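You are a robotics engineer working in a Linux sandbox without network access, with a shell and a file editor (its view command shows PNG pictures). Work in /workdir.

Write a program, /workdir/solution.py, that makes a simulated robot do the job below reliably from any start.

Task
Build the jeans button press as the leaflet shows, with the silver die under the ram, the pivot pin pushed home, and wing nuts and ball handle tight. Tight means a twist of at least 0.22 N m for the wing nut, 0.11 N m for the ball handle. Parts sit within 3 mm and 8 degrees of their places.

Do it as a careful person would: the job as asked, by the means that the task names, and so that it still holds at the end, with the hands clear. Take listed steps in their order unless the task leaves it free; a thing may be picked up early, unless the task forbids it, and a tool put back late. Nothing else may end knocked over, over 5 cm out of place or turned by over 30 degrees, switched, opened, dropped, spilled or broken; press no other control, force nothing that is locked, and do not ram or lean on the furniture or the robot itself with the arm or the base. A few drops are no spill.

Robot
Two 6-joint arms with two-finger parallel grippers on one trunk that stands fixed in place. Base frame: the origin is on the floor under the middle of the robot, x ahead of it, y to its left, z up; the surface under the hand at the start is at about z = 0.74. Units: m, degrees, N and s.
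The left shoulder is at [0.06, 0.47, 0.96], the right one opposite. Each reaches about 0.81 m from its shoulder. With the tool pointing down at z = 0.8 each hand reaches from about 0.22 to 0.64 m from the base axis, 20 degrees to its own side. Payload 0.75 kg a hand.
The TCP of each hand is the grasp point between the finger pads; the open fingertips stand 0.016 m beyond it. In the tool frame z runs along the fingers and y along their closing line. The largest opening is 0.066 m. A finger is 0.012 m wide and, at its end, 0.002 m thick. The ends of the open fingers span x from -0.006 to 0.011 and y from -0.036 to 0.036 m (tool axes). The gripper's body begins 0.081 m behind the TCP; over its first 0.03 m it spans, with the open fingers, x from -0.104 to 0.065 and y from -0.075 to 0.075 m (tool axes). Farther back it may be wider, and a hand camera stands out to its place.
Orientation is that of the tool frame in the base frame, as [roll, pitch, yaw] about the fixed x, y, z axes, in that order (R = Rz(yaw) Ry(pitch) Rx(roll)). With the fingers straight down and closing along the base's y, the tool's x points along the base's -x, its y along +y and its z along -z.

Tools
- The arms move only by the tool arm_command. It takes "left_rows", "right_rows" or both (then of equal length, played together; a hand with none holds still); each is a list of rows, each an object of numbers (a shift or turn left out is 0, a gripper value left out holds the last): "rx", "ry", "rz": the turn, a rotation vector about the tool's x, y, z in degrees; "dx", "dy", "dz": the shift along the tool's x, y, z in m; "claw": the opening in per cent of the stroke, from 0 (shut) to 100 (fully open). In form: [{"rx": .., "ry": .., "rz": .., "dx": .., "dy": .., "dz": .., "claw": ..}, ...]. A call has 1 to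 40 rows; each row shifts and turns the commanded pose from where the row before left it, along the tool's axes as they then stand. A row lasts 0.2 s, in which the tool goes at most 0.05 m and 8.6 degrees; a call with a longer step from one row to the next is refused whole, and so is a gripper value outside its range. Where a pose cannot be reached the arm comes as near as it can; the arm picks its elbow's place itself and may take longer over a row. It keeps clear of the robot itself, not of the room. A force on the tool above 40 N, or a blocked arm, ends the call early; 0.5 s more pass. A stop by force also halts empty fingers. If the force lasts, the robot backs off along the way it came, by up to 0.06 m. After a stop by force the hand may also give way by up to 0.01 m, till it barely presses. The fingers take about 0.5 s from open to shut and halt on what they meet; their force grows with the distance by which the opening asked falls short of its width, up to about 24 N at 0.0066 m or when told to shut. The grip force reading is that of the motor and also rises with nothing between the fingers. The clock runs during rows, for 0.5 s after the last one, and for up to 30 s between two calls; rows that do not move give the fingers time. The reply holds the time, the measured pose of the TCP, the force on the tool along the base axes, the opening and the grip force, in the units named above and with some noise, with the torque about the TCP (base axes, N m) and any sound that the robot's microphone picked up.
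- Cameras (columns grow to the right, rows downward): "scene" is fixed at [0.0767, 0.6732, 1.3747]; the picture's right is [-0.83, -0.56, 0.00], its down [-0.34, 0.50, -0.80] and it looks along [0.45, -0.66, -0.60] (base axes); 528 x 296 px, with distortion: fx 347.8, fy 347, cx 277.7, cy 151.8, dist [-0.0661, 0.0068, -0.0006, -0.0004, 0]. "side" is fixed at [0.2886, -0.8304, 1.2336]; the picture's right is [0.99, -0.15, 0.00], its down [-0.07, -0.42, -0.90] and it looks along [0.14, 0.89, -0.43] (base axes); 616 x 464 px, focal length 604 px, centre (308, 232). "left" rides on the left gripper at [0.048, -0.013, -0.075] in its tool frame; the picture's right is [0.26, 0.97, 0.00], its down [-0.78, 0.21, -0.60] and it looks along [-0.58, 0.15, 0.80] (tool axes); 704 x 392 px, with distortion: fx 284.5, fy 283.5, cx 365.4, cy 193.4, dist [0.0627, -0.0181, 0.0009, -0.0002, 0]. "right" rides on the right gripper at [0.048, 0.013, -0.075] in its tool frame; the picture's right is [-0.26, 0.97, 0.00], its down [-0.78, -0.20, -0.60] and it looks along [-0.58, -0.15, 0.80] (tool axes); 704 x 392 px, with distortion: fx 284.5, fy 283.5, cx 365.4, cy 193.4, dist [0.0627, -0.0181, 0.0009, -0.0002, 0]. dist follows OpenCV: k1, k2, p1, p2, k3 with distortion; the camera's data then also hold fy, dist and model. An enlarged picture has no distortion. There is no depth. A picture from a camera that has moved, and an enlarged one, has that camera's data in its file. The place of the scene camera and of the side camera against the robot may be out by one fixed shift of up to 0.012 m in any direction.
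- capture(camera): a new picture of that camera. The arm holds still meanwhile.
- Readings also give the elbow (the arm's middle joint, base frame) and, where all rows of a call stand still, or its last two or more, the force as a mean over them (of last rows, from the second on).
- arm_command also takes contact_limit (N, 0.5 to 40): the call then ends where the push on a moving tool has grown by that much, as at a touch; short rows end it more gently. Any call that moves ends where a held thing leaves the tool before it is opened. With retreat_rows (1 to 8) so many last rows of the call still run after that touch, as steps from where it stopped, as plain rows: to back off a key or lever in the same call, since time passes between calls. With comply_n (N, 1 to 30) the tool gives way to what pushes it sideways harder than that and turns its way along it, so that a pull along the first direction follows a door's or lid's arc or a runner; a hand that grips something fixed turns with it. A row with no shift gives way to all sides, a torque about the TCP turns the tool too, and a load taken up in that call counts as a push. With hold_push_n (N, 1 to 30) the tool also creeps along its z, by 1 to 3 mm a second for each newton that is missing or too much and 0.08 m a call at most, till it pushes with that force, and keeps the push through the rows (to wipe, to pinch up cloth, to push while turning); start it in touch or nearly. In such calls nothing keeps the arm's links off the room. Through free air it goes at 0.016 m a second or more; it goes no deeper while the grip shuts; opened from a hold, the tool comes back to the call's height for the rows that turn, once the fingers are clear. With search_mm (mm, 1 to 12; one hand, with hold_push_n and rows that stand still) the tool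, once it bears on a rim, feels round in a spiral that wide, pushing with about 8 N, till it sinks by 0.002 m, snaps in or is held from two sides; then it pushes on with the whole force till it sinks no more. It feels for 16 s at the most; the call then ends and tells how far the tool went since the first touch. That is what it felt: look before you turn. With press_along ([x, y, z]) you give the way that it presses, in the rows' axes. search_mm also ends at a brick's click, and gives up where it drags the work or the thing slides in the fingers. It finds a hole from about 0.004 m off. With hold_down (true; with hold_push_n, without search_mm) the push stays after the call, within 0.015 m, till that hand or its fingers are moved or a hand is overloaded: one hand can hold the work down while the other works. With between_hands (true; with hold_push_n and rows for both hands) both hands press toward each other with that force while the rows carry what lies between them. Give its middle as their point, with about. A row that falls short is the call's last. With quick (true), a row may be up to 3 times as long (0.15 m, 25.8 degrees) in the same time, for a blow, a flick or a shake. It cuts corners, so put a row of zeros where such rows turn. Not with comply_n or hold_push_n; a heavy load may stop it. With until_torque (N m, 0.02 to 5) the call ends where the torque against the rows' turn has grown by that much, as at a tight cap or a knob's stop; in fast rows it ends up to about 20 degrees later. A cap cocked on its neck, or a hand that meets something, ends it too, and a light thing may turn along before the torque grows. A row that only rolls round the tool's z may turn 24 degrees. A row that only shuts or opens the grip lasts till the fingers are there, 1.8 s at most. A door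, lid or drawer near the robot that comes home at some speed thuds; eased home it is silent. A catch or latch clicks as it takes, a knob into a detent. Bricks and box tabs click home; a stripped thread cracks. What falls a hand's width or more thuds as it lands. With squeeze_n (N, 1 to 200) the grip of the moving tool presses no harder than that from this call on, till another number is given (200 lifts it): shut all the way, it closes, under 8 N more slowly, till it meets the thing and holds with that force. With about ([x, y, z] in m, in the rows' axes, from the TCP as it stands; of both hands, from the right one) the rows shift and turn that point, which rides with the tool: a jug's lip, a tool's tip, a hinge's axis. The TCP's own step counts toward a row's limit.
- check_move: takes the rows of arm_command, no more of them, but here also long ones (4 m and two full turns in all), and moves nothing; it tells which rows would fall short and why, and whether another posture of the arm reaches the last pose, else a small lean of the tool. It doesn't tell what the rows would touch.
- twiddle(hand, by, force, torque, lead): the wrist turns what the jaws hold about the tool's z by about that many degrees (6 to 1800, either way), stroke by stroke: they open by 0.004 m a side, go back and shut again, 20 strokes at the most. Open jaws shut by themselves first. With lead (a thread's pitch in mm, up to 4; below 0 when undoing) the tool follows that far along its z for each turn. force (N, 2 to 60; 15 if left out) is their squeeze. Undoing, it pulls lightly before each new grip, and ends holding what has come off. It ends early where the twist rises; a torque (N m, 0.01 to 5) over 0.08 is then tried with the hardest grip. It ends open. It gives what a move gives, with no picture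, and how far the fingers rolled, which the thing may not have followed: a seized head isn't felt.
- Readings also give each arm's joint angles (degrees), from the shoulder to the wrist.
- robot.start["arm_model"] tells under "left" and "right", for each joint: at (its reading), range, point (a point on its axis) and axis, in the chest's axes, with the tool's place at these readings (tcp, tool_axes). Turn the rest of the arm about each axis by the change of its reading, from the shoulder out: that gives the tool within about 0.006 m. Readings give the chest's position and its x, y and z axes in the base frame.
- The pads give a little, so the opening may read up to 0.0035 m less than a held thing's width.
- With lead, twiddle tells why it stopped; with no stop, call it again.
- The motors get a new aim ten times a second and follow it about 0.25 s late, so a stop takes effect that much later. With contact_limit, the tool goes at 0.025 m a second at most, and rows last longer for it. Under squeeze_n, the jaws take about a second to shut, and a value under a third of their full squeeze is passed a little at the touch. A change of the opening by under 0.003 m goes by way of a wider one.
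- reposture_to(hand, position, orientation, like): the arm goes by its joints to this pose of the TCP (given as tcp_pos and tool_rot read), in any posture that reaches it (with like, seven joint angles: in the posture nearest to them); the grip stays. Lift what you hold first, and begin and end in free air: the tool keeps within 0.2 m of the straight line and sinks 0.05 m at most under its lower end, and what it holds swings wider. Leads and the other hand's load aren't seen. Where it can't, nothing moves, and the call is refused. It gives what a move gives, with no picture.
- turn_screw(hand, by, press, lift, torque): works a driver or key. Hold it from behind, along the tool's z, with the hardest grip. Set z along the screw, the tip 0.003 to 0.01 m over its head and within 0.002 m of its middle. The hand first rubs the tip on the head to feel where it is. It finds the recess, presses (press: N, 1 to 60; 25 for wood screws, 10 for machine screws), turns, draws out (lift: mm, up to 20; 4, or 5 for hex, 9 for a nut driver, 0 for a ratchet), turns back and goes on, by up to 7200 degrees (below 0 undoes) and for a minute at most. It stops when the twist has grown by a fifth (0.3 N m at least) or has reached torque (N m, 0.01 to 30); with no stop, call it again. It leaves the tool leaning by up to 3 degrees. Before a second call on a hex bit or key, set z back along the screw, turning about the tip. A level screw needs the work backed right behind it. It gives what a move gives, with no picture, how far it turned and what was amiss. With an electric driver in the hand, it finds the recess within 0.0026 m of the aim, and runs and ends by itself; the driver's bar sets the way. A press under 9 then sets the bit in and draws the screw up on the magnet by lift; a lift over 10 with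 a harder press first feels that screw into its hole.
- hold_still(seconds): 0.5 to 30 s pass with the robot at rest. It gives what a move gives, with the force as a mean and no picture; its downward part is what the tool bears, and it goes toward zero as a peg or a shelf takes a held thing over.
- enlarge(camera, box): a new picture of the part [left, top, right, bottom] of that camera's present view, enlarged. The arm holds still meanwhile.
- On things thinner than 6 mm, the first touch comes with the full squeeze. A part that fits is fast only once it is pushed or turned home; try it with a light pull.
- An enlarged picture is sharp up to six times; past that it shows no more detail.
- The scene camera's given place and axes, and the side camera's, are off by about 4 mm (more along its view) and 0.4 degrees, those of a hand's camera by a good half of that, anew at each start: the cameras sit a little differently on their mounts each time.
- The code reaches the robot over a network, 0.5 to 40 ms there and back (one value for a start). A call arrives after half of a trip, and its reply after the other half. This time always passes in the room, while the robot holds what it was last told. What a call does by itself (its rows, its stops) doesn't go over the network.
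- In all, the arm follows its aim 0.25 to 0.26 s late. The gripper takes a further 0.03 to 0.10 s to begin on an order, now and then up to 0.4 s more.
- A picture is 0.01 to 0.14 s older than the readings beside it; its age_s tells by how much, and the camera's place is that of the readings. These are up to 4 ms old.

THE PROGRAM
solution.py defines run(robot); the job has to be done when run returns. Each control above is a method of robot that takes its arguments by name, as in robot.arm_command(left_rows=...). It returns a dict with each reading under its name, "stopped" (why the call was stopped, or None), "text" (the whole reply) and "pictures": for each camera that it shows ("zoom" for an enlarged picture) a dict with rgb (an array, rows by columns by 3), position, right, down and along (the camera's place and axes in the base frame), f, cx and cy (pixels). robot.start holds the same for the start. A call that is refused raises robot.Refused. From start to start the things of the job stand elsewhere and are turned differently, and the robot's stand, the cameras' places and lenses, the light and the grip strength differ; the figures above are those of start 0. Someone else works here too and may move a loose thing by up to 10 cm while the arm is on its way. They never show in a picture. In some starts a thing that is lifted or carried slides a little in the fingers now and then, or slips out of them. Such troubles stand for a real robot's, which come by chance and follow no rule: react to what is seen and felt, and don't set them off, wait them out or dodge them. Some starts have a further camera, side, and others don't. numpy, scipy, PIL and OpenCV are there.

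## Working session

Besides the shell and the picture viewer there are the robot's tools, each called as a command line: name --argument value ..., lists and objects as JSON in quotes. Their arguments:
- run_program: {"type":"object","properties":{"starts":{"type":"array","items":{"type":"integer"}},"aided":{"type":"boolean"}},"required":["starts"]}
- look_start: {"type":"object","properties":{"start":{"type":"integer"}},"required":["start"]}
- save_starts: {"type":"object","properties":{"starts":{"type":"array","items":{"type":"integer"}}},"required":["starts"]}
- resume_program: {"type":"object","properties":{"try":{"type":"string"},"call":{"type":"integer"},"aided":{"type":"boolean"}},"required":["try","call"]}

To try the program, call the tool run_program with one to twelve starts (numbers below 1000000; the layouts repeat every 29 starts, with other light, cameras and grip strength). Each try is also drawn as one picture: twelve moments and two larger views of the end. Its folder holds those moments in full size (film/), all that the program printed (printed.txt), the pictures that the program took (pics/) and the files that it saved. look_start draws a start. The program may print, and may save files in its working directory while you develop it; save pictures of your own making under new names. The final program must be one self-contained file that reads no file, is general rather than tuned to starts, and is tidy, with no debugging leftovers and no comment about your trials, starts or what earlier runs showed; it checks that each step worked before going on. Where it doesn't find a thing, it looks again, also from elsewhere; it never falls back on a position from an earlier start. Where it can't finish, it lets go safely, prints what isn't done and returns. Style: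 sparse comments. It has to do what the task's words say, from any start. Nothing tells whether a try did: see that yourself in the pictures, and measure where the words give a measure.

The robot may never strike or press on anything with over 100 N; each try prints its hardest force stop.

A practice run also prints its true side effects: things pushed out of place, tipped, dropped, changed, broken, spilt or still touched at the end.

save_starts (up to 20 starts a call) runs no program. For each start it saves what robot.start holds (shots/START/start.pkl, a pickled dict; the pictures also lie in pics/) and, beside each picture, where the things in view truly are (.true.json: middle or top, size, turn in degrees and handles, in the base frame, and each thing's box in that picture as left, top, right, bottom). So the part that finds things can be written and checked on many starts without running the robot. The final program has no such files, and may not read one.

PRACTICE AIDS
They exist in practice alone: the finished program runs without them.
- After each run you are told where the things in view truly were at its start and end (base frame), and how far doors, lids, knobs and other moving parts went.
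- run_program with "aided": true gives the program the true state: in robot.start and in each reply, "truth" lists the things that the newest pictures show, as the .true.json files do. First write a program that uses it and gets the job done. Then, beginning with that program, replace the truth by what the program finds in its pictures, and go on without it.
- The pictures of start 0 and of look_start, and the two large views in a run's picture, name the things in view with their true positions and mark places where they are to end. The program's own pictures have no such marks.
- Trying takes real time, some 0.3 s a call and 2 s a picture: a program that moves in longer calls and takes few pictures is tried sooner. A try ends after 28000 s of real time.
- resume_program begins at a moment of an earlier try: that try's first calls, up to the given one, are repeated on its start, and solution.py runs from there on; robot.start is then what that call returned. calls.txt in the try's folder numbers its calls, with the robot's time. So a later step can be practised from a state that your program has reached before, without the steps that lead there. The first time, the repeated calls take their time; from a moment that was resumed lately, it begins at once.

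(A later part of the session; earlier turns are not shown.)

```bash
cd /workdir; cat src/kin.py src/cam.py
```

```text
import contextlib
import copy
import functools
import itertools
import math

import numpy as np
import cv2
from scipy.optimize import linprog
from scipy.spatial import ConvexHull, cKDTree
from scipy.spatial.transform import Rotation

UP = np.array([0.0, 0.0, 1.0])
DEG = math.pi / 180
BOARD_Z, TABLE_Z, GRID = 0.746, 0.740, 0.02
STROKE = 0.066


def unit(v):
    v = np.asarray(v, float)
    return v / max(np.linalg.norm(v), 1e-12)


def rot(v):
    return cv2.Rodrigues(np.asarray(v, float))[0]


def rotvec(R):
    return Rotation.from_matrix(R).as_rotvec()


def rot_y(a):
    c, s = math.cos(a), math.sin(a)
    return np.array([[c, 0, s], [0, 1, 0], [-s, 0, c]])


def rot_z(a):
    c, s = math.cos(a), math.sin(a)
    return np.array([[c, -s, 0], [s, c, 0], [0, 0, 1]])


def pose(R=None, p=(0, 0, 0)):
    T = np.eye(4)
    if R is not None:
        T[:3, :3] = R
    T[:3, 3] = p
    return T


def inv(T):
    return pose(T[:3, :3].T, -T[:3, :3].T @ T[:3, 3])


def apply(T, P):
    return np.asarray(P, float) @ T[:3, :3].T + T[:3, 3]


def shifted(T, d):
    return pose(T[:3, :3], T[:3, 3] + np.asarray(d, float))


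def at(T, x, y, z, R=None):
    return T @ pose(R, np.array([x, y, z]) / 1000)


def wrap(a):
    return (a + math.pi) % (2 * math.pi) - math.pi


def tool_axes(yaw, tilt, roll=0.0):
    """Fingers down, leaning by tilt so that they point toward yaw."""
    return rot_z(yaw) @ rot_y(math.pi - tilt) @ rot_z(roll)


def angle_between(A, B):
    return math.acos(max(-1.0, min(1.0, (np.sum(A[:3, :3] * B[:3, :3]) - 1) / 2)))


def between(A, B, share):
    return pose(A[:3, :3] @ rot(rotvec(A[:3, :3].T @ B[:3, :3]) * share), A[:3, 3] + (B[:3, 3] - A[:3, 3]) * share)


def turned(T, centre, turn):
    R = rot(turn)
    return pose(R, centre - R @ centre) @ T


def matched(T, other):
    """T, spun about its own z to be as like the other pose as it can."""
    M = T[:3, :3].T @ other[:3, :3]
    return T @ pose(rot_z(math.atan2(M[1, 0] - M[0, 1], M[0, 0] + M[1, 1])))


class Chain:
    UPPER, FORE, HAND, CRANK = 0.3059, 0.300, 0.1997, 11.31 * DEG
    LOW = np.radians([-150, -95, 11.31, -172, -103, -173])
    HIGH = np.radians([150, 70, 170, 172, 124, 173])

    def __init__(self, shoulder):
        self.shoulder = np.asarray(shoulder, float)

    def frames(self, q):
        A = rot_z(q[0])
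        elbow = self.shoulder + A @ rot_y(q[1] + self.CRANK)[:, 2] * self.UPPER
        F = A @ rot_y(q[1] + q[2])
        wrist = elbow + F[:, 2] * self.FORE
        G = F @ rot_z(q[3])
        R = G @ rot_y(q[4]) @ rot_z(q[5])
        axes = np.array([UP, A[:, 1], A[:, 1], F[:, 2], G[:, 1], R[:, 2]])
        points = np.array([self.shoulder, self.shoulder, elbow, wrist, wrist, wrist])
        return pose(R, wrist + R[:, 2] * self.HAND), axes, points

    def fk(self, q):
        return self.frames(q)[0]

    def solve(self, T, near=None):
        """Elbow-up joint angles for one pose or many, and the wrist's distance from the shoulder."""
        w = T[..., :3, 3] - T[..., :3, 2] * self.HAND - self.shoulder
        stretch = np.linalg.norm(w, axis=-1)
        a, b, d = self.UPPER, self.FORE, np.clip(stretch, 0.1, 0.605)
        lean = np.arctan2(np.hypot(w[..., 0], w[..., 1]), w[..., 2])
        q0 = np.arctan2(w[..., 1], w[..., 0])
        q1 = lean - np.arccos((a * a + d * d - b * b) / (2 * a * d)) - self.CRANK
        q2 = np.pi - np.arccos((a * a + b * b - d * d) / (2 * a * b)) + self.CRANK
        c0, s0, c, s = (f(q)[..., None] for q in (q0, q1 + q2) for f in (np.cos, np.sin))
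        out, side, up = c0 * T[..., 0, :3] + s0 * T[..., 1, :3], c0 * T[..., 1, :3] - s0 * T[..., 0, :3], T[..., 2, :3]
        under, along = c * out - s * up, s * out + c * up
        q3, q5 = np.arctan2(side[..., 2], under[..., 2]), np.arctan2(along[..., 1], -along[..., 0])
        q4 = np.arccos(np.clip(along[..., 2], -1, 1))
        flip = np.abs(q3 * 0.75 if near is None else wrap(q3 - near[3])) > np.pi / 2
        return np.stack([q0, q1, q2, wrap(q3 + np.pi * flip), q4 * (1 - 2 * flip), wrap(q5 + np.pi * flip)], -1), stretch


class View:
    """A picture with its lens; T takes camera coordinates to the world."""

    def __init__(self, pic):
        self.rgb = np.asarray(pic['rgb'])
        self.h, self.w = self.rgb.shape[:2]
        self.f = np.array([pic['f'], pic.get('fy', pic['f'])], float)
        self.c = np.array([pic['cx'], pic['cy']], float) - 0.5
        self.dist = np.array(pic.get('dist', [0] * 5), float)
        u, _, vt = np.linalg.svd(np.column_stack([pic['right'], pic['down'], pic['along']]))
        self.told = pose(u @ vt, pic['position'])
        self.T = self.told.copy()
        self.blockers, self.grey = [], np.full(3, 110.0)
        self._blurred = {}

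    def blurred(self, sigma):
        sigma = round(2 ** (round(2 * math.log2(sigma)) / 2), 2)
        if sigma not in self._blurred:
            self._blurred[sigma] = cv2.GaussianBlur(self.rgb.astype(np.float32), (0, 0), sigma)
        return self._blurred[sigma]

    def _warp(self, n):
        k1, k2, p1, p2, k3 = self.dist
        x, y = n[..., 0], n[..., 1]
        r = np.minimum(x * x + y * y, 2.6)
        g = 1 + r * (k1 + r * (k2 + r * k3))
        return np.stack([x * g + 2 * p1 * x * y + p2 * (r + 2 * x * x),
                         y * g + p1 * (r + 2 * y * y) + 2 * p2 * x * y], -1)

    def pixels(self, C):
        n = C[..., :2] / np.maximum(C[..., 2:], 1e-4)
        return (self._warp(n) if self.dist.any() else n) * self.f + self.c

    def project(self, P):
        return self.pixels((np.asarray(P, float) - self.T[:3, 3]) @ self.T[:3, :3])

    def normalised(self, px):
        d = (np.asarray(px, float) - self.c) / self.f
        n = d
        for _ in range(8 if self.dist.any() else 0):
            n = n + d - self._warp(n)
        return np.concatenate([n, np.ones_like(n[..., :1])], -1)

    def on_level(self, px, z):
        d = self.normalised(px) @ self.T[:3, :3].T
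        return self.T[:3, 3] + d * ((z - self.T[2, 3]) / np.minimum(d[..., 2:], -1e-6))

    def inside(self, px, margin=0):
        return ((px[..., 0] >= margin) & (px[..., 0] <= self.w - 1 - margin)
                & (px[..., 1] >= margin) & (px[..., 1] <= self.h - 1 - margin))


def sample(img, px):
    px = np.asarray(px, np.float32)
    flat = px.reshape(-1, 2)
    pad = -len(flat) % 256
    flat = np.concatenate([flat, np.zeros((pad, 2), np.float32)]).reshape(-1, 256, 2)
    if not len(flat):
        return np.zeros(px.shape[:-1] + img.shape[2:], img.dtype)
    out = cv2.remap(img, flat, None, cv2.INTER_LINEAR, borderMode=cv2.BORDER_REPLICATE)
    out = out.reshape((-1,) + img.shape[2:])
    return out[:len(out) - pad].reshape(px.shape[:-1] + img.shape[2:])


def grid_marks(view, sigma=1.0):
    """Points on thin pale lines over an even grey ground, and the lines' directions."""
    col = cv2.GaussianBlur(view.rgb.astype(np.float32), (0, 0), sigma)
    g = np.log(col.mean(2) + 8)
    xx, yy = cv2.Sobel(g, -1, 2, 0, ksize=3) / 4, cv2.Sobel(g, -1, 0, 2, ksize=3) / 4
    xy = cv2.Sobel(g, -1, 1, 1, ksize=3) / 4
    strength = np.hypot((xx - yy) / 2, xy) - (xx + yy) / 2
    a, b = cv2.GaussianBlur((yy - xx) / 2, (0, 0), 2), cv2.GaussianBlur(-xy, (0, 0), 2)
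    v, u = np.nonzero((strength > 0.008) & (np.hypot(a, b) > 0.0018))
    angle = np.arctan2(b[v, u], a[v, u]) / 2
    n = np.column_stack([np.cos(angle), np.sin(angle)])
    p = np.column_stack([u, v]).astype(float)
    lo, mid, hi = sample(strength, p - n), strength[v, u], sample(strength, p + n)
    keep = (mid > lo) & (mid >= hi) & view.inside(p, 5)
    p, n = p[keep], n[keep]
    p = p + n * (0.5 * (lo - hi) / np.minimum(lo - 2 * mid + hi, -1e-9))[keep, None]
    one, two, top = sample(col, p - 3.5 * sigma * n), sample(col, p + 3.5 * sigma * n), sample(col, p)
    level = one.mean(1) + 5
    keep = ((np.abs(one - two).max(1) < 0.1 * level) & (np.ptp(one, axis=1) < 0.42 * level)
            & (one[:, 0] < 1.17 * one[:, 2]) & (level > 35) & (level < 215) & (top.mean(1) < 1.6 * level))
    return p[keep], np.column_stack([-n[keep, 1], n[keep, 0]])


def ground_colours(view):
    p, t = grid_marks(view)
    colours = sample(view.blurred(1), p + 3.5 * t[:, ::-1] * (1, -1))
    return colours[colours.mean(1) > 65]


def level_by_grid(view, p, t, R):
    """Turns R till the marks' directions run along the world's x and y."""
    n = np.cross(view.normalised(p), view.normalised(p + t))
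    n /= np.linalg.norm(n, axis=1, keepdims=True)
    for width in (0.2, 0.14, 0.1, 0.07, 0.05, 0.04, 0.03, 0.03):
        m = n @ R.T
        axis = (np.abs(m[:, 1]) < np.abs(m[:, 0])).astype(int)
        r = m[np.arange(len(m)), axis]
        J = np.cross(m, np.eye(3)[axis])
        w = 1 / (1 + (r / width) ** 2) ** 2
        R = rot(-np.linalg.solve((J.T * w) @ J + 0.5 * np.eye(3), J.T @ (w * r))) @ R
    return R, 1 - axis, np.abs(r) < 0.09


def grid_residuals(T, rays, across, focal):
    """Distance in pixels of each mark from the nearest grid line, and its change with the pose."""
    d = rays @ T[:3, :3].T
    hit = T[:3, 3] + d * ((BOARD_Z - T[2, 3]) / np.minimum(d[:, 2:], -1e-3))
    i = np.arange(len(d))
    line = np.round(hit[i, across] / GRID) * GRID
    foot = hit.copy()
    foot[i, across] = line
    arm = foot - T[:3, 3]
    n = np.cross(arm, np.eye(3)[1 - across])
    n /= np.linalg.norm(n, axis=1, keepdims=True)
    dist = np.linalg.norm(arm, axis=1)
    e = d / np.linalg.norm(d, axis=1, keepdims=True)
    r = focal * np.sum(n * e, 1)
    J = focal * np.hstack([n / dist[:, None], np.cross(e, n)])
    spacing = focal * GRID * np.abs(n[i, across]) / dist
    return r, J, spacing


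def nudge(T, x):
    return pose(rot(x[3:]) @ T[:3, :3], T[:3, 3] + x[:3])


def fit_grid(view, T, spread=0.1):
    """The camera's pose over the board's grid, up to whole squares, and its information matrix."""
    p, t = grid_marks(view)
    ray = view.normalised(p) @ T[:3, :3].T
    keep = ray[:, 2] < -0.35 * np.linalg.norm(ray, axis=1)
    p, t = p[keep], t[keep]
    if len(p) < 200:
        return None
    R, across, good = level_by_grid(view, p, t, T[:3, :3])
    rays, across = view.normalised(p[good]), across[good]
    if min(np.sum(across == 0), np.sum(across == 1)) < 60:
        return None
    d = rays @ R.T
    slope = d[:, :2] / -d[:, 2:]
    centre = np.median(slope, 0)
    weight = np.exp(-np.sum((slope - centre) ** 2, 1) / (2 * (0.07 / (T[2, 3] - BOARD_Z)) ** 2))
    heights = (T[2, 3] - BOARD_Z) * np.exp(np.linspace(-spread, spread, 41))
    sums = [np.exp(2j * np.pi / GRID * np.outer(heights, slope[across == k, k])) @ weight[across == k] for k in (0, 1)]
    best = np.argmax(np.abs(sums[0]) + np.abs(sums[1]))
    place = np.array([-np.angle(sums[k][best]) * GRID / (2 * np.pi) for k in (0, 1)])
    T = pose(R, [*place, BOARD_Z + heights[best]])
    apart = np.linalg.norm(slope - centre, axis=1) * heights[best]
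    for radius, width in ((0.06, 0.2), (0.08, 0.15), (0.12, 0.12), (0.18, 0.1), (0.3, 0.06), (0.5, 0.04), (0.5, 0.03)):
        r, J, spacing = grid_residuals(T, rays, across, view.f[0])
        scale = np.maximum(width * spacing, 0.4) if radius < 0.3 else np.clip(width * spacing, 0.4, 1.0)
        w = (spacing > 6) / (1 + (r / scale) ** 2) ** 2 / (1 + (apart / radius) ** 6)
        H = (J.T * w) @ J
        T = nudge(T, -np.linalg.solve(H + np.diag([1e3] * 3 + [3e3] * 3), J.T @ (w * r)))
    r, J, spacing = grid_residuals(T, rays, across, view.f[0])
    near = (np.abs(r) < 0.8) & (spacing > 6)
    if min(np.sum(near & (across == k)) for k in (0, 1)) < 60 or near.sum() < 0.55 * np.sum(spacing > 6):
        return None
    return T, H
```

```bash
cd /workdir; cat src/arm.py
```

```text
MASS = {'frame': (0.55, (0.009, 0, 0.055)), 'ram': (0.1, (0, 0, 0.05)), 'lever': (0.12, (0.01, 0, 0.01))}
TIP = np.array([0.0032, 0, 0.0165])


class Setback(Exception):
    """A step did not work and has to be taken up again."""


class Halted(Setback):
    """A move was ended early by the robot."""


class Parted(Halted):
    """A move was ended because the fingers came away from something that they only touched."""


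def weights(across, tilt, way=UP, along=None, twist=None):
    """Weights for a shift and a turn that matter from so many mm and degrees on, across and along a way."""
    A, W = np.outer(way, way), np.zeros((6, 6))
    W[:3, :3] = ((np.eye(3) - A) / across + A / (along or across)) * 1000
    W[3:, 3:] = ((np.eye(3) - np.outer(UP, UP)) / tilt + np.outer(UP, UP) / (twist or tilt)) / DEG
    return W


class Arm:
    """One arm: its calibration against the board, and moves that allow for the joints' friction.

    The world's frame is the board's: its top is at BOARD_Z and its grid lines lie at multiples of GRID.
    """

    STICK = np.radians([0.2, 0.28, 0.35, 0.45, 0.35, 0.45])
    SPREAD = np.r_[np.full(6, 1.6 * DEG), np.full(3, 0.5 * DEG), np.full(3, 0.003), 0.1, 0.1, 0.005, 0.5 * DEG, 0.5 * DEG]

    def __init__(self, robot, side):
        self.robot, self.side = robot, side
        self.sign = 1 if side == 'left' else -1
        start = robot.start
        self.chain = Chain(np.round(np.add(start['arm_model'][side]['point'][1], start['chest position']), 3))
        self.take(start)
        self.aim = self.told
        self.lens = inv(self.told) @ View(start['pictures'][side]).told
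        self.bias = np.zeros(6)
        self.adopt(np.zeros(17))
        self.sightings, self.tip, self.grey = [], TIP, np.full(3, 110.0)
        self.learnt = np.zeros((2, 6))
        self.held = self.hold = self.stance = None
        self.in_step = self.parked = False

    def take(self, reply):
        side = self.side
        self.told = pose(Rotation.from_euler('xyz', reply[side + '_tool_rot'], degrees=True).as_matrix(), reply[side + '_tcp_pos'])
        q = np.radians(np.delete(reply[side + '_joint angles'], 2)) * [-self.sign, 1, 1, -self.sign, 1, -self.sign]
        T, axes, points = self.chain.frames(q)
        J = np.vstack([np.cross(axes, T[:3, 3] - points).T * 14, axes.T, np.eye(6)])
        miss = np.r_[(self.told[:3, 3] - T[:3, 3]) * 14, rotvec(self.told[:3, :3] @ T[:3, :3].T), np.zeros(6)]
        self.q = q + np.linalg.lstsq(J, miss, rcond=None)[0]
        self.width = reply[side + '_gripper_width']
        self.torque = np.array(reply[side + '_ft_torque'])

    def adopt(self, errors):
        """Takes these errors of the joints' zeros, the camera's turn and shift, and the arm's own shift and tilt."""
        self.errors = errors
        self.mount = pose(rot(errors[6:9]), errors[9:12])
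        self.stand = shifted(turned(np.eye(4), self.chain.shoulder, np.r_[errors[15:], 0]), errors[12:15])

    def fk(self, q):
        return self.stand @ self.chain.fk(q + self.errors[:6])

    def solve(self, T, near=None):
        """Joint readings for one pose or many, the stretch of the arm, and how far the joints are from their limits."""
        q, stretch = self.chain.solve(inv(self.stand) @ T, near)
        q = q - self.errors[:6]
        return q, stretch, np.minimum(q - Chain.LOW, Chain.HIGH - q).min(-1)

    def ik(self, T, near=None, reach=0.6):
        q, stretch, spare = self.solve(T, near)
        return q if 0.15 < stretch < reach and spare > 0 else None

    @property
    def heavy(self):
        return bool(self.held) and self.held[0].kind == 'frame'

    @property
    def twist(self):
        """The torque with which the tool rolls clockwise about its own axis."""
        return -self.torque @ self.told[:3, 2]

    @property
    def tool(self):
        return self.fk(self.q)

    def camera(self, q, told):
        return self.fk(q) @ self.mount @ inv(self.chain.fk(q)) @ nudge(told, -self.bias)

    def eye(self, tool):
        return tool @ self.mount @ self.lens

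    def facing(self, point, distance, yaw, slant, spin=0.0):
        """The tool's pose at which its camera sees the point above the fingers, looking toward yaw."""
        ray = rot_z(yaw) @ [math.sin(slant), 0, -math.cos(slant)]
        right = rot(ray * spin) @ rot_z(yaw)[:, 1]
        R = np.column_stack([right, np.cross(ray, right), ray]) @ rot([-0.38, 0, 0])
        return pose(R, point - ray * distance) @ inv(self.eye(np.eye(4)))

    def _seen(self, picture):
        view = View(picture)
        view.arm, view.q = self, self.q
        view.fingers = fingers(round(self.width * 1000))
        return self.locate(view)

    def locate(self, view):
        view.T = self.camera(view.q, view.told)
        view.tool = view.T @ inv(self.eye(np.eye(4)))
        view.blockers, view.grey = [(view.fingers, view.tool, 0.0005)], self.grey
        return view

    def look(self):
        return self._seen(self.robot.capture(camera=self.side)['pictures'][self.side])

    def outlook(self, tool):
        """The view that the camera would have from this pose of the tool."""
        view = View(self.robot.start['pictures'][self.side])
        view.T = self.eye(tool)
        return view

    def zoom(self, points, border=0.008):
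        """An enlarged picture of these points, or None if they are out of view."""
        whole = self.outlook(self.tool)
        px = whole.project(points)
        if not whole.inside(px).any():
            return None
        size = np.array([whole.w, whole.h])
        rim = border * whole.f[0] / np.linalg.norm(np.mean(points, 0) - whole.T[:3, 3])
        low, high = np.maximum(px.min(0) - rim, 0), np.minimum(px.max(0) + rim, size)
        half = size / 2 * np.clip(np.max((high - low) / size), 1 / 5, 1)
        centre = np.clip((low + high) / 2, half, size - half)
        return self.enlarged([*(centre - half), *(centre + half)])

    def enlarged(self, box):
        return self._seen(self.robot.enlarge(camera=self.side, box=[float(v) for v in box])['pictures']['zoom'])

    def _misses(self, errors):
        """How far the fingertips and the camera's poses are from where these errors put them."""
        self.adopt(errors)
        misses = [np.r_[TIP - apply(self.mount, self.tip), 0, 0, 0]]
        for q, told, T, _ in self.sightings:
            C = self.camera(q, told)
            misses.append(np.r_[T[:3, 3] - C[:3, 3], rotvec(T[:3, :3] @ C[:3, :3].T)])
        return np.array(misses)

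    def _solve(self, rounds, blur=0.0):
        """Fits the arm's errors to the sightings; blur is the further doubt about their place along the board."""
        errors = self.errors
        slopes = (self._misses(errors)[..., None] - np.stack([self._misses(errors + d * 1e-5) for d in np.eye(len(errors))], -1)) * 1e5
        noises = [np.eye(6) * 0.00025 ** 2] + [noise + np.diag([blur ** 2] * 2 + [0] * 4) for *_, noise in self.sightings]
        for gate in rounds:
            H, pull = np.diag(self.SPREAD ** -2), -errors / self.SPREAD ** 2
            misses = self._misses(errors)
            misses[1:, :2] = (misses[1:, :2] + GRID / 2) % GRID - GRID / 2
            for miss, noise, J in zip(misses, noises, slopes):
                W = np.linalg.inv(noise)
                W = W / (1 + miss @ W @ miss / gate)
                H, pull = H + J.T @ W @ J, pull + J.T @ W @ miss
            errors = errors + np.linalg.solve(H, pull)
        self.adopt(errors)

    def shift(self, x, y):
        self.adopt(self.errors + np.r_[np.zeros(12), x, y, 0, 0, 0])

    def sight(self, view):
        """Notes where the board's grid puts the camera of this picture."""
        found = fit_grid(view, view.T)
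        if found is not None:
            noise = 6 * np.linalg.inv(found[1] + np.eye(6)) + np.diag([0.0003] * 3 + [0.06 * DEG] * 3) ** 2
            self.sightings.append((view.q, view.told, found[0], noise))
        return found is not None

    def calibrate(self, views):
        """Works out the arm's errors, up to whole squares, from pictures of the board made with open fingers."""
        self.gauge_lens(views)
        if sum(self.sight(view) for view in views) < 5:
            raise Setback('the board is not to be seen')
        self._solve((1e5, 1e3, 100, 30), blur=1.0)
        phases = np.exp(2j * np.pi / GRID * self._misses(self.errors)[1:, :2])
        self.shift(*np.angle(phases.sum(0)) * GRID / (2 * np.pi))
        self._solve((30, 30), blur=0.003)
        self._solve((100, 30, 30))
        self._solve((30, 30))
        self.grey = np.median(np.vstack([ground_colours(view) for view in views if not view.dist.any()]), 0)

    def gauge_lens(self, views):
        """Takes the camera's place on the hand, and the bias of its readings, from pictures made at rest."""
        due = [self.chain.fk(view.q) @ self.lens for view in views]
        A = np.vstack([np.hstack([T[:3, :3], np.eye(3)]) for T in due] + [0.3 * np.eye(6)])
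        misses = [np.column_stack([view.told[:3, 3] - T[:3, 3], rotvec(view.told[:3, :3] @ T[:3, :3].T)]) for view, T in zip(views, due)]
        x = np.linalg.lstsq(A, np.vstack(misses + [np.zeros((6, 2))]), rcond=None)[0]
        self.lens, self.bias = self.lens @ pose(rot(x[:3, 1]), x[:3, 0]), x[3:].T.ravel()
        mounted = [copy.copy(view) for view in views if not view.dist.any()]
        for view in mounted:
            view.T, view.blockers = self.lens, []
        self.tip = apply(fit_shape(mounted, fingers(66.5), np.eye(4), leeway(4, 0.4), 0.005, pivot=TIP)[0], TIP)

    def turned_to(self, limb, R, near):
        """The joint angles with this waist, shoulder and elbow at which the tool's axes are R, or None."""
        T = self.fk(np.r_[limb, 0, 0, 0])
        return self.ik(pose(R, T[:3, 3] + (R[:, 2] - T[:3, 2]) * Chain.HAND), near, 0.605)

    def toil(self, q, held):
        """The shoulder's load as a share of what it is sure to lift."""
        return -self.band(q, held)[0, 1] / (4.55 * DEG) + self.learnt[0, 1] / (4.55 * DEG)

    def band(self, q, held=None):
        """How far the aim must lead each joint to turn it backward and forward."""
        T, axes, points = self.chain.frames(q)
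        out = np.cross(axes[1], UP)
        elbow, wrist, tip = (np.array([points[2], points[3], T[:3, 3]]) - points[0]) @ out
        weight = 4.7 * elbow + 5.5 * (wrist - elbow) + 1.3 * (tip - wrist)
        sag = np.zeros(6)
        if held or self.held:
            kind, G = held or (self.held[0].kind, self.held[1])
            mass, centre = MASS.get(kind, (0.02, (0, 0, 0)))
            sag = np.sum(np.cross(apply(T @ G, centre) - points, UP * 9.8 * mass) * axes, 1)
        edges = np.radians([[-0.13, -weight, -0.55, 0, -0.25, -0.1], [0.13, 0.45 - 0.35 * weight, -0.05, 0, 0.05, 0.1]])
        return edges + sag / [[1e9, 74, 170, 32, 75, 15], [1e9, 210, 280, 32, 75, 15]] + self.learnt

    def order(self, aim):
        """Gives the motors these angles; for short ways only."""
        self.aim = self.chain.fk(aim)
        like = np.insert(np.degrees(aim) * [-self.sign, 1, 1, -self.sign, 1, -self.sign], 2, 0)
        try:
            self._call(self.robot.reposture_to, hand=self.side, position=self.aim[:3, 3].tolist(), like=like.tolist(),
                       orientation=Rotation.from_matrix(self.aim[:3, :3]).as_euler('xyz', degrees=True).tolist())
        except Parted:
            self.order(aim)
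        self.in_step = True

    def resync(self):
        self.order(self.q + self.band(self.q).mean(0))

    def _call(self, control, **arguments):
        try:
            reply = control(**arguments)
            self.take(reply)
            reason = reply['stopped']
        except self.robot.Refused as refusal:
            reason = 'refused: %s' % refusal
        if reason:
            self.aim, self.in_step = self.chain.fk(self.q + self.band(self.q).mean(0)), False
            raise (Parted if 'left the tool' in reason and not self.held else Halted)(reason)

    def _send(self, rows, **options):
        for first in range(0, len(rows), 40):
            self._call(self.robot.arm_command, **{self.side + '_rows': rows[first:first + 40]}, **options)

    def _rows_to(self, q, longest):
        start, goal, rows = self.aim, self.chain.fk(q), []
        count = 1 + int(max(np.linalg.norm(goal[:3, 3] - start[:3, 3]) / 0.048, angle_between(start, goal) / longest))
        for k in range(count):
            T = between(start, goal, (k + 1) / count)
            step = inv(self.aim) @ T
            rows.append(dict(zip(('dx', 'dy', 'dz', 'rx', 'ry', 'rz'), np.r_[step[:3, 3], np.degrees(rotvec(step[:3, :3]))].tolist())))
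            self.aim = T
        return rows

    def drive(self, path, pace=0.03, free=True, rest=False, opening=None, corners=False, **options):
        """Follows joint waypoints at pace m a row. In free air the friction is learnt; rest takes the strain off at the end."""
        first = last = self.q
        way, rows, longest = np.full(6, 0.5), [], (25 if options.get('quick') else 8.4) * DEG
        for goal in path:
            A, B = self.chain.fk(last), self.chain.fk(goal)
            turn = max(angle_between(A, B), np.abs(goal - last).max() * 0.7)
            count = 1 + int(max(np.linalg.norm(B[:3, 3] - A[:3, 3]) / pace, turn / min(0.9 * longest, pace * 5)))
            before, way = way, np.where(np.abs(goal - last) > 0.02 * DEG, goal > last, way)
            for k in range(0 if corners or before[1] == 0.5 else 1, count + 1):
                q = last + (goal - last) * k / count
                low, high = self.band(q)
                rows += self._rows_to(q + low + (high - low) * way, longest)
            first, last = last, goal
        rows += [{}]
        if rest:
            rows += self._rows_to(last + (low + high) / 2, longest)
        if opening is not None:
            rows[0]['claw'] = min(100.0, 100 * opening / STROKE)
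        try:
            self._send(rows, **options)
        except Parted:
            self.resync()
            nearest = int(np.argmin(np.abs(np.array(path) - self.q).max(1)))
            return self.drive(path[nearest:], pace, False, rest, opening, corners, **options)
        if free:
            self._learn(first, last, way, 0.3 if rest else 0.6)

    def _learn(self, first, goal, way, gain):
        T, axes, points = self.chain.frames(self.q)
        short = goal - self.q
        short[:3] = np.linalg.solve(np.cross(axes, T[:3, 3] - points)[:3].T, self.chain.fk(goal)[:3, 3] - T[:3, 3])
        short = np.clip(short, -0.8 * DEG, 0.8 * DEG)
        self.learnt[:, 3:] += 0.12 * short[3:] * (abs(goal[4]) > 0.4)
        for j in range(3):
            if way[j] != 0.5:
                self.learnt[int(way[j]), j] += short[j] * gain * (1 if abs(goal[j] - first[j]) > 0.2 * DEG else 0.5)

    def line(self, T, start=None, q=None):
        """Joint waypoints of a straight way to T, or None."""
        start, q = (self.tool, self.q) if start is None else (start, q)
        count = 1 + int(max(np.linalg.norm(T[:3, 3] - start[:3, 3]) / 0.012, angle_between(start, T) / (6 * DEG)))
        path = []
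        for k in range(count):
            before, q = q, self.ik(between(start, T, (k + 1) / count), q, 0.604)
            if q is None or np.abs(q - before).max() > 0.6:
                return None
            path.append(q)
        return path

    def slide(self, T, **options):
        path = self.line(T)
        if path is None:
            raise Halted('out of reach')
        self.drive(path, **options)

    def reaching(self, point, goal, roll):
        """Joint angles with this roll that bring a point of the tool to a nearby goal, mostly by the wrist and without the shoulder."""
        q, shares = np.r_[self.q[:5], roll], np.array([0.25, 0, 0.5, 1, 1, 0])
        for _ in range(3):
            T, axes, points = self.chain.frames(q)
            J = np.cross(axes, apply(T, point) - points).T * shares
            q = q + shares * (J.T @ np.linalg.solve(J @ J.T + 1e-4 * np.eye(3), goal - apply(self.fk(q), point)))
        return q

    def levers(self, point):
        """How a point of the tool shifts and turns with each joint."""
        T, axes, points = self.chain.frames(self.q)
        return np.vstack([np.cross(axes, apply(T, point) - points).T, axes.T])

    def step(self, change, free=True, keep=0.5):
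        """Turns the joints a little; keep is the share of their last shortfall that is still pushed for."""
        before, (low, high) = self.q, self.band(self.q)
        aim, sign = self.chain.solve(self.aim, before)[0], np.sign(change) * (np.abs(change) > 0.02 * DEG)
        edge = np.where(sign > 0, high, low)
        lead = change + keep * sign * np.maximum(sign * (aim - before - edge), 0)
        aim = np.where(sign == 0, aim, before + edge + lead)
        self.order(aim)
        left = (lead - self.q + before) * sign
        moved = (self.q - before) * sign > 0.4 * self.STICK
        gain = free * np.where(moved, 0.35, 0.3 * (left > self.STICK)) * np.abs(sign)
        self.learnt[(sign > 0).astype(int), np.arange(6)] += gain * sign * np.clip(left, -0.6 * DEG, 0.6 * DEG)

    def nudge(self, shift, turn, point, weights, free=True, keep=0.5):
        """Shifts and turns the tool a little about a point, with the joints whose sticking matters least."""
        A, wanted = weights @ self.levers(point), weights @ np.r_[shift, turn]
        lag = self.chain.solve(self.aim, self.q)[0] - self.q
        low, high = self.band(self.q)
        options = []
        for moving in itertools.product((0, 1), (0, 1), (0, 1), (0, 1), (0, 1), (1,)):
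            B = A * moving
            change = np.linalg.solve(B.T @ B + np.eye(6) / (3 * DEG) ** 2, B.T @ wanted)
            slack = np.maximum(np.where(change > 0, high - lag, lag - low), 0)
            doubt = (0.3 * self.STICK) ** 2 + (0.12 * slack) ** 2 + (self.heavy and change[1] < 0) * np.eye(6)[1]
            options.append((np.sum((B @ change - wanted) ** 2) + np.sum(B * B, 0) @ doubt, change))
        self.step(min(options[1:], key=lambda option: option[0])[1], free, keep)

    def miss(self, T, point):
        """The shift of a point of the tool, and the turn, that would bring it to T."""
        now = self.tool
        return apply(T, point) - apply(now, point), rotvec(T[:3, :3] @ now[:3, :3].T)

    def settle(self, T, within=0.001, point=(0.003, 0, 0.012), tries=8):
        """Corrects till the given point of the tool is that near its place in T."""
        for _ in range(tries):
            shift, turn = self.miss(T, point)
            if np.linalg.norm(shift) < within:
                return True
            self.nudge(shift * min(1, 0.008 / np.linalg.norm(shift)), turn, point, weights(0.5, 0.8))
        return False

    def jaws(self, opening, squeeze=200):
        self._send([{'claw': min(100.0, 100 * opening / STROKE)}], squeeze_n=squeeze)
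```

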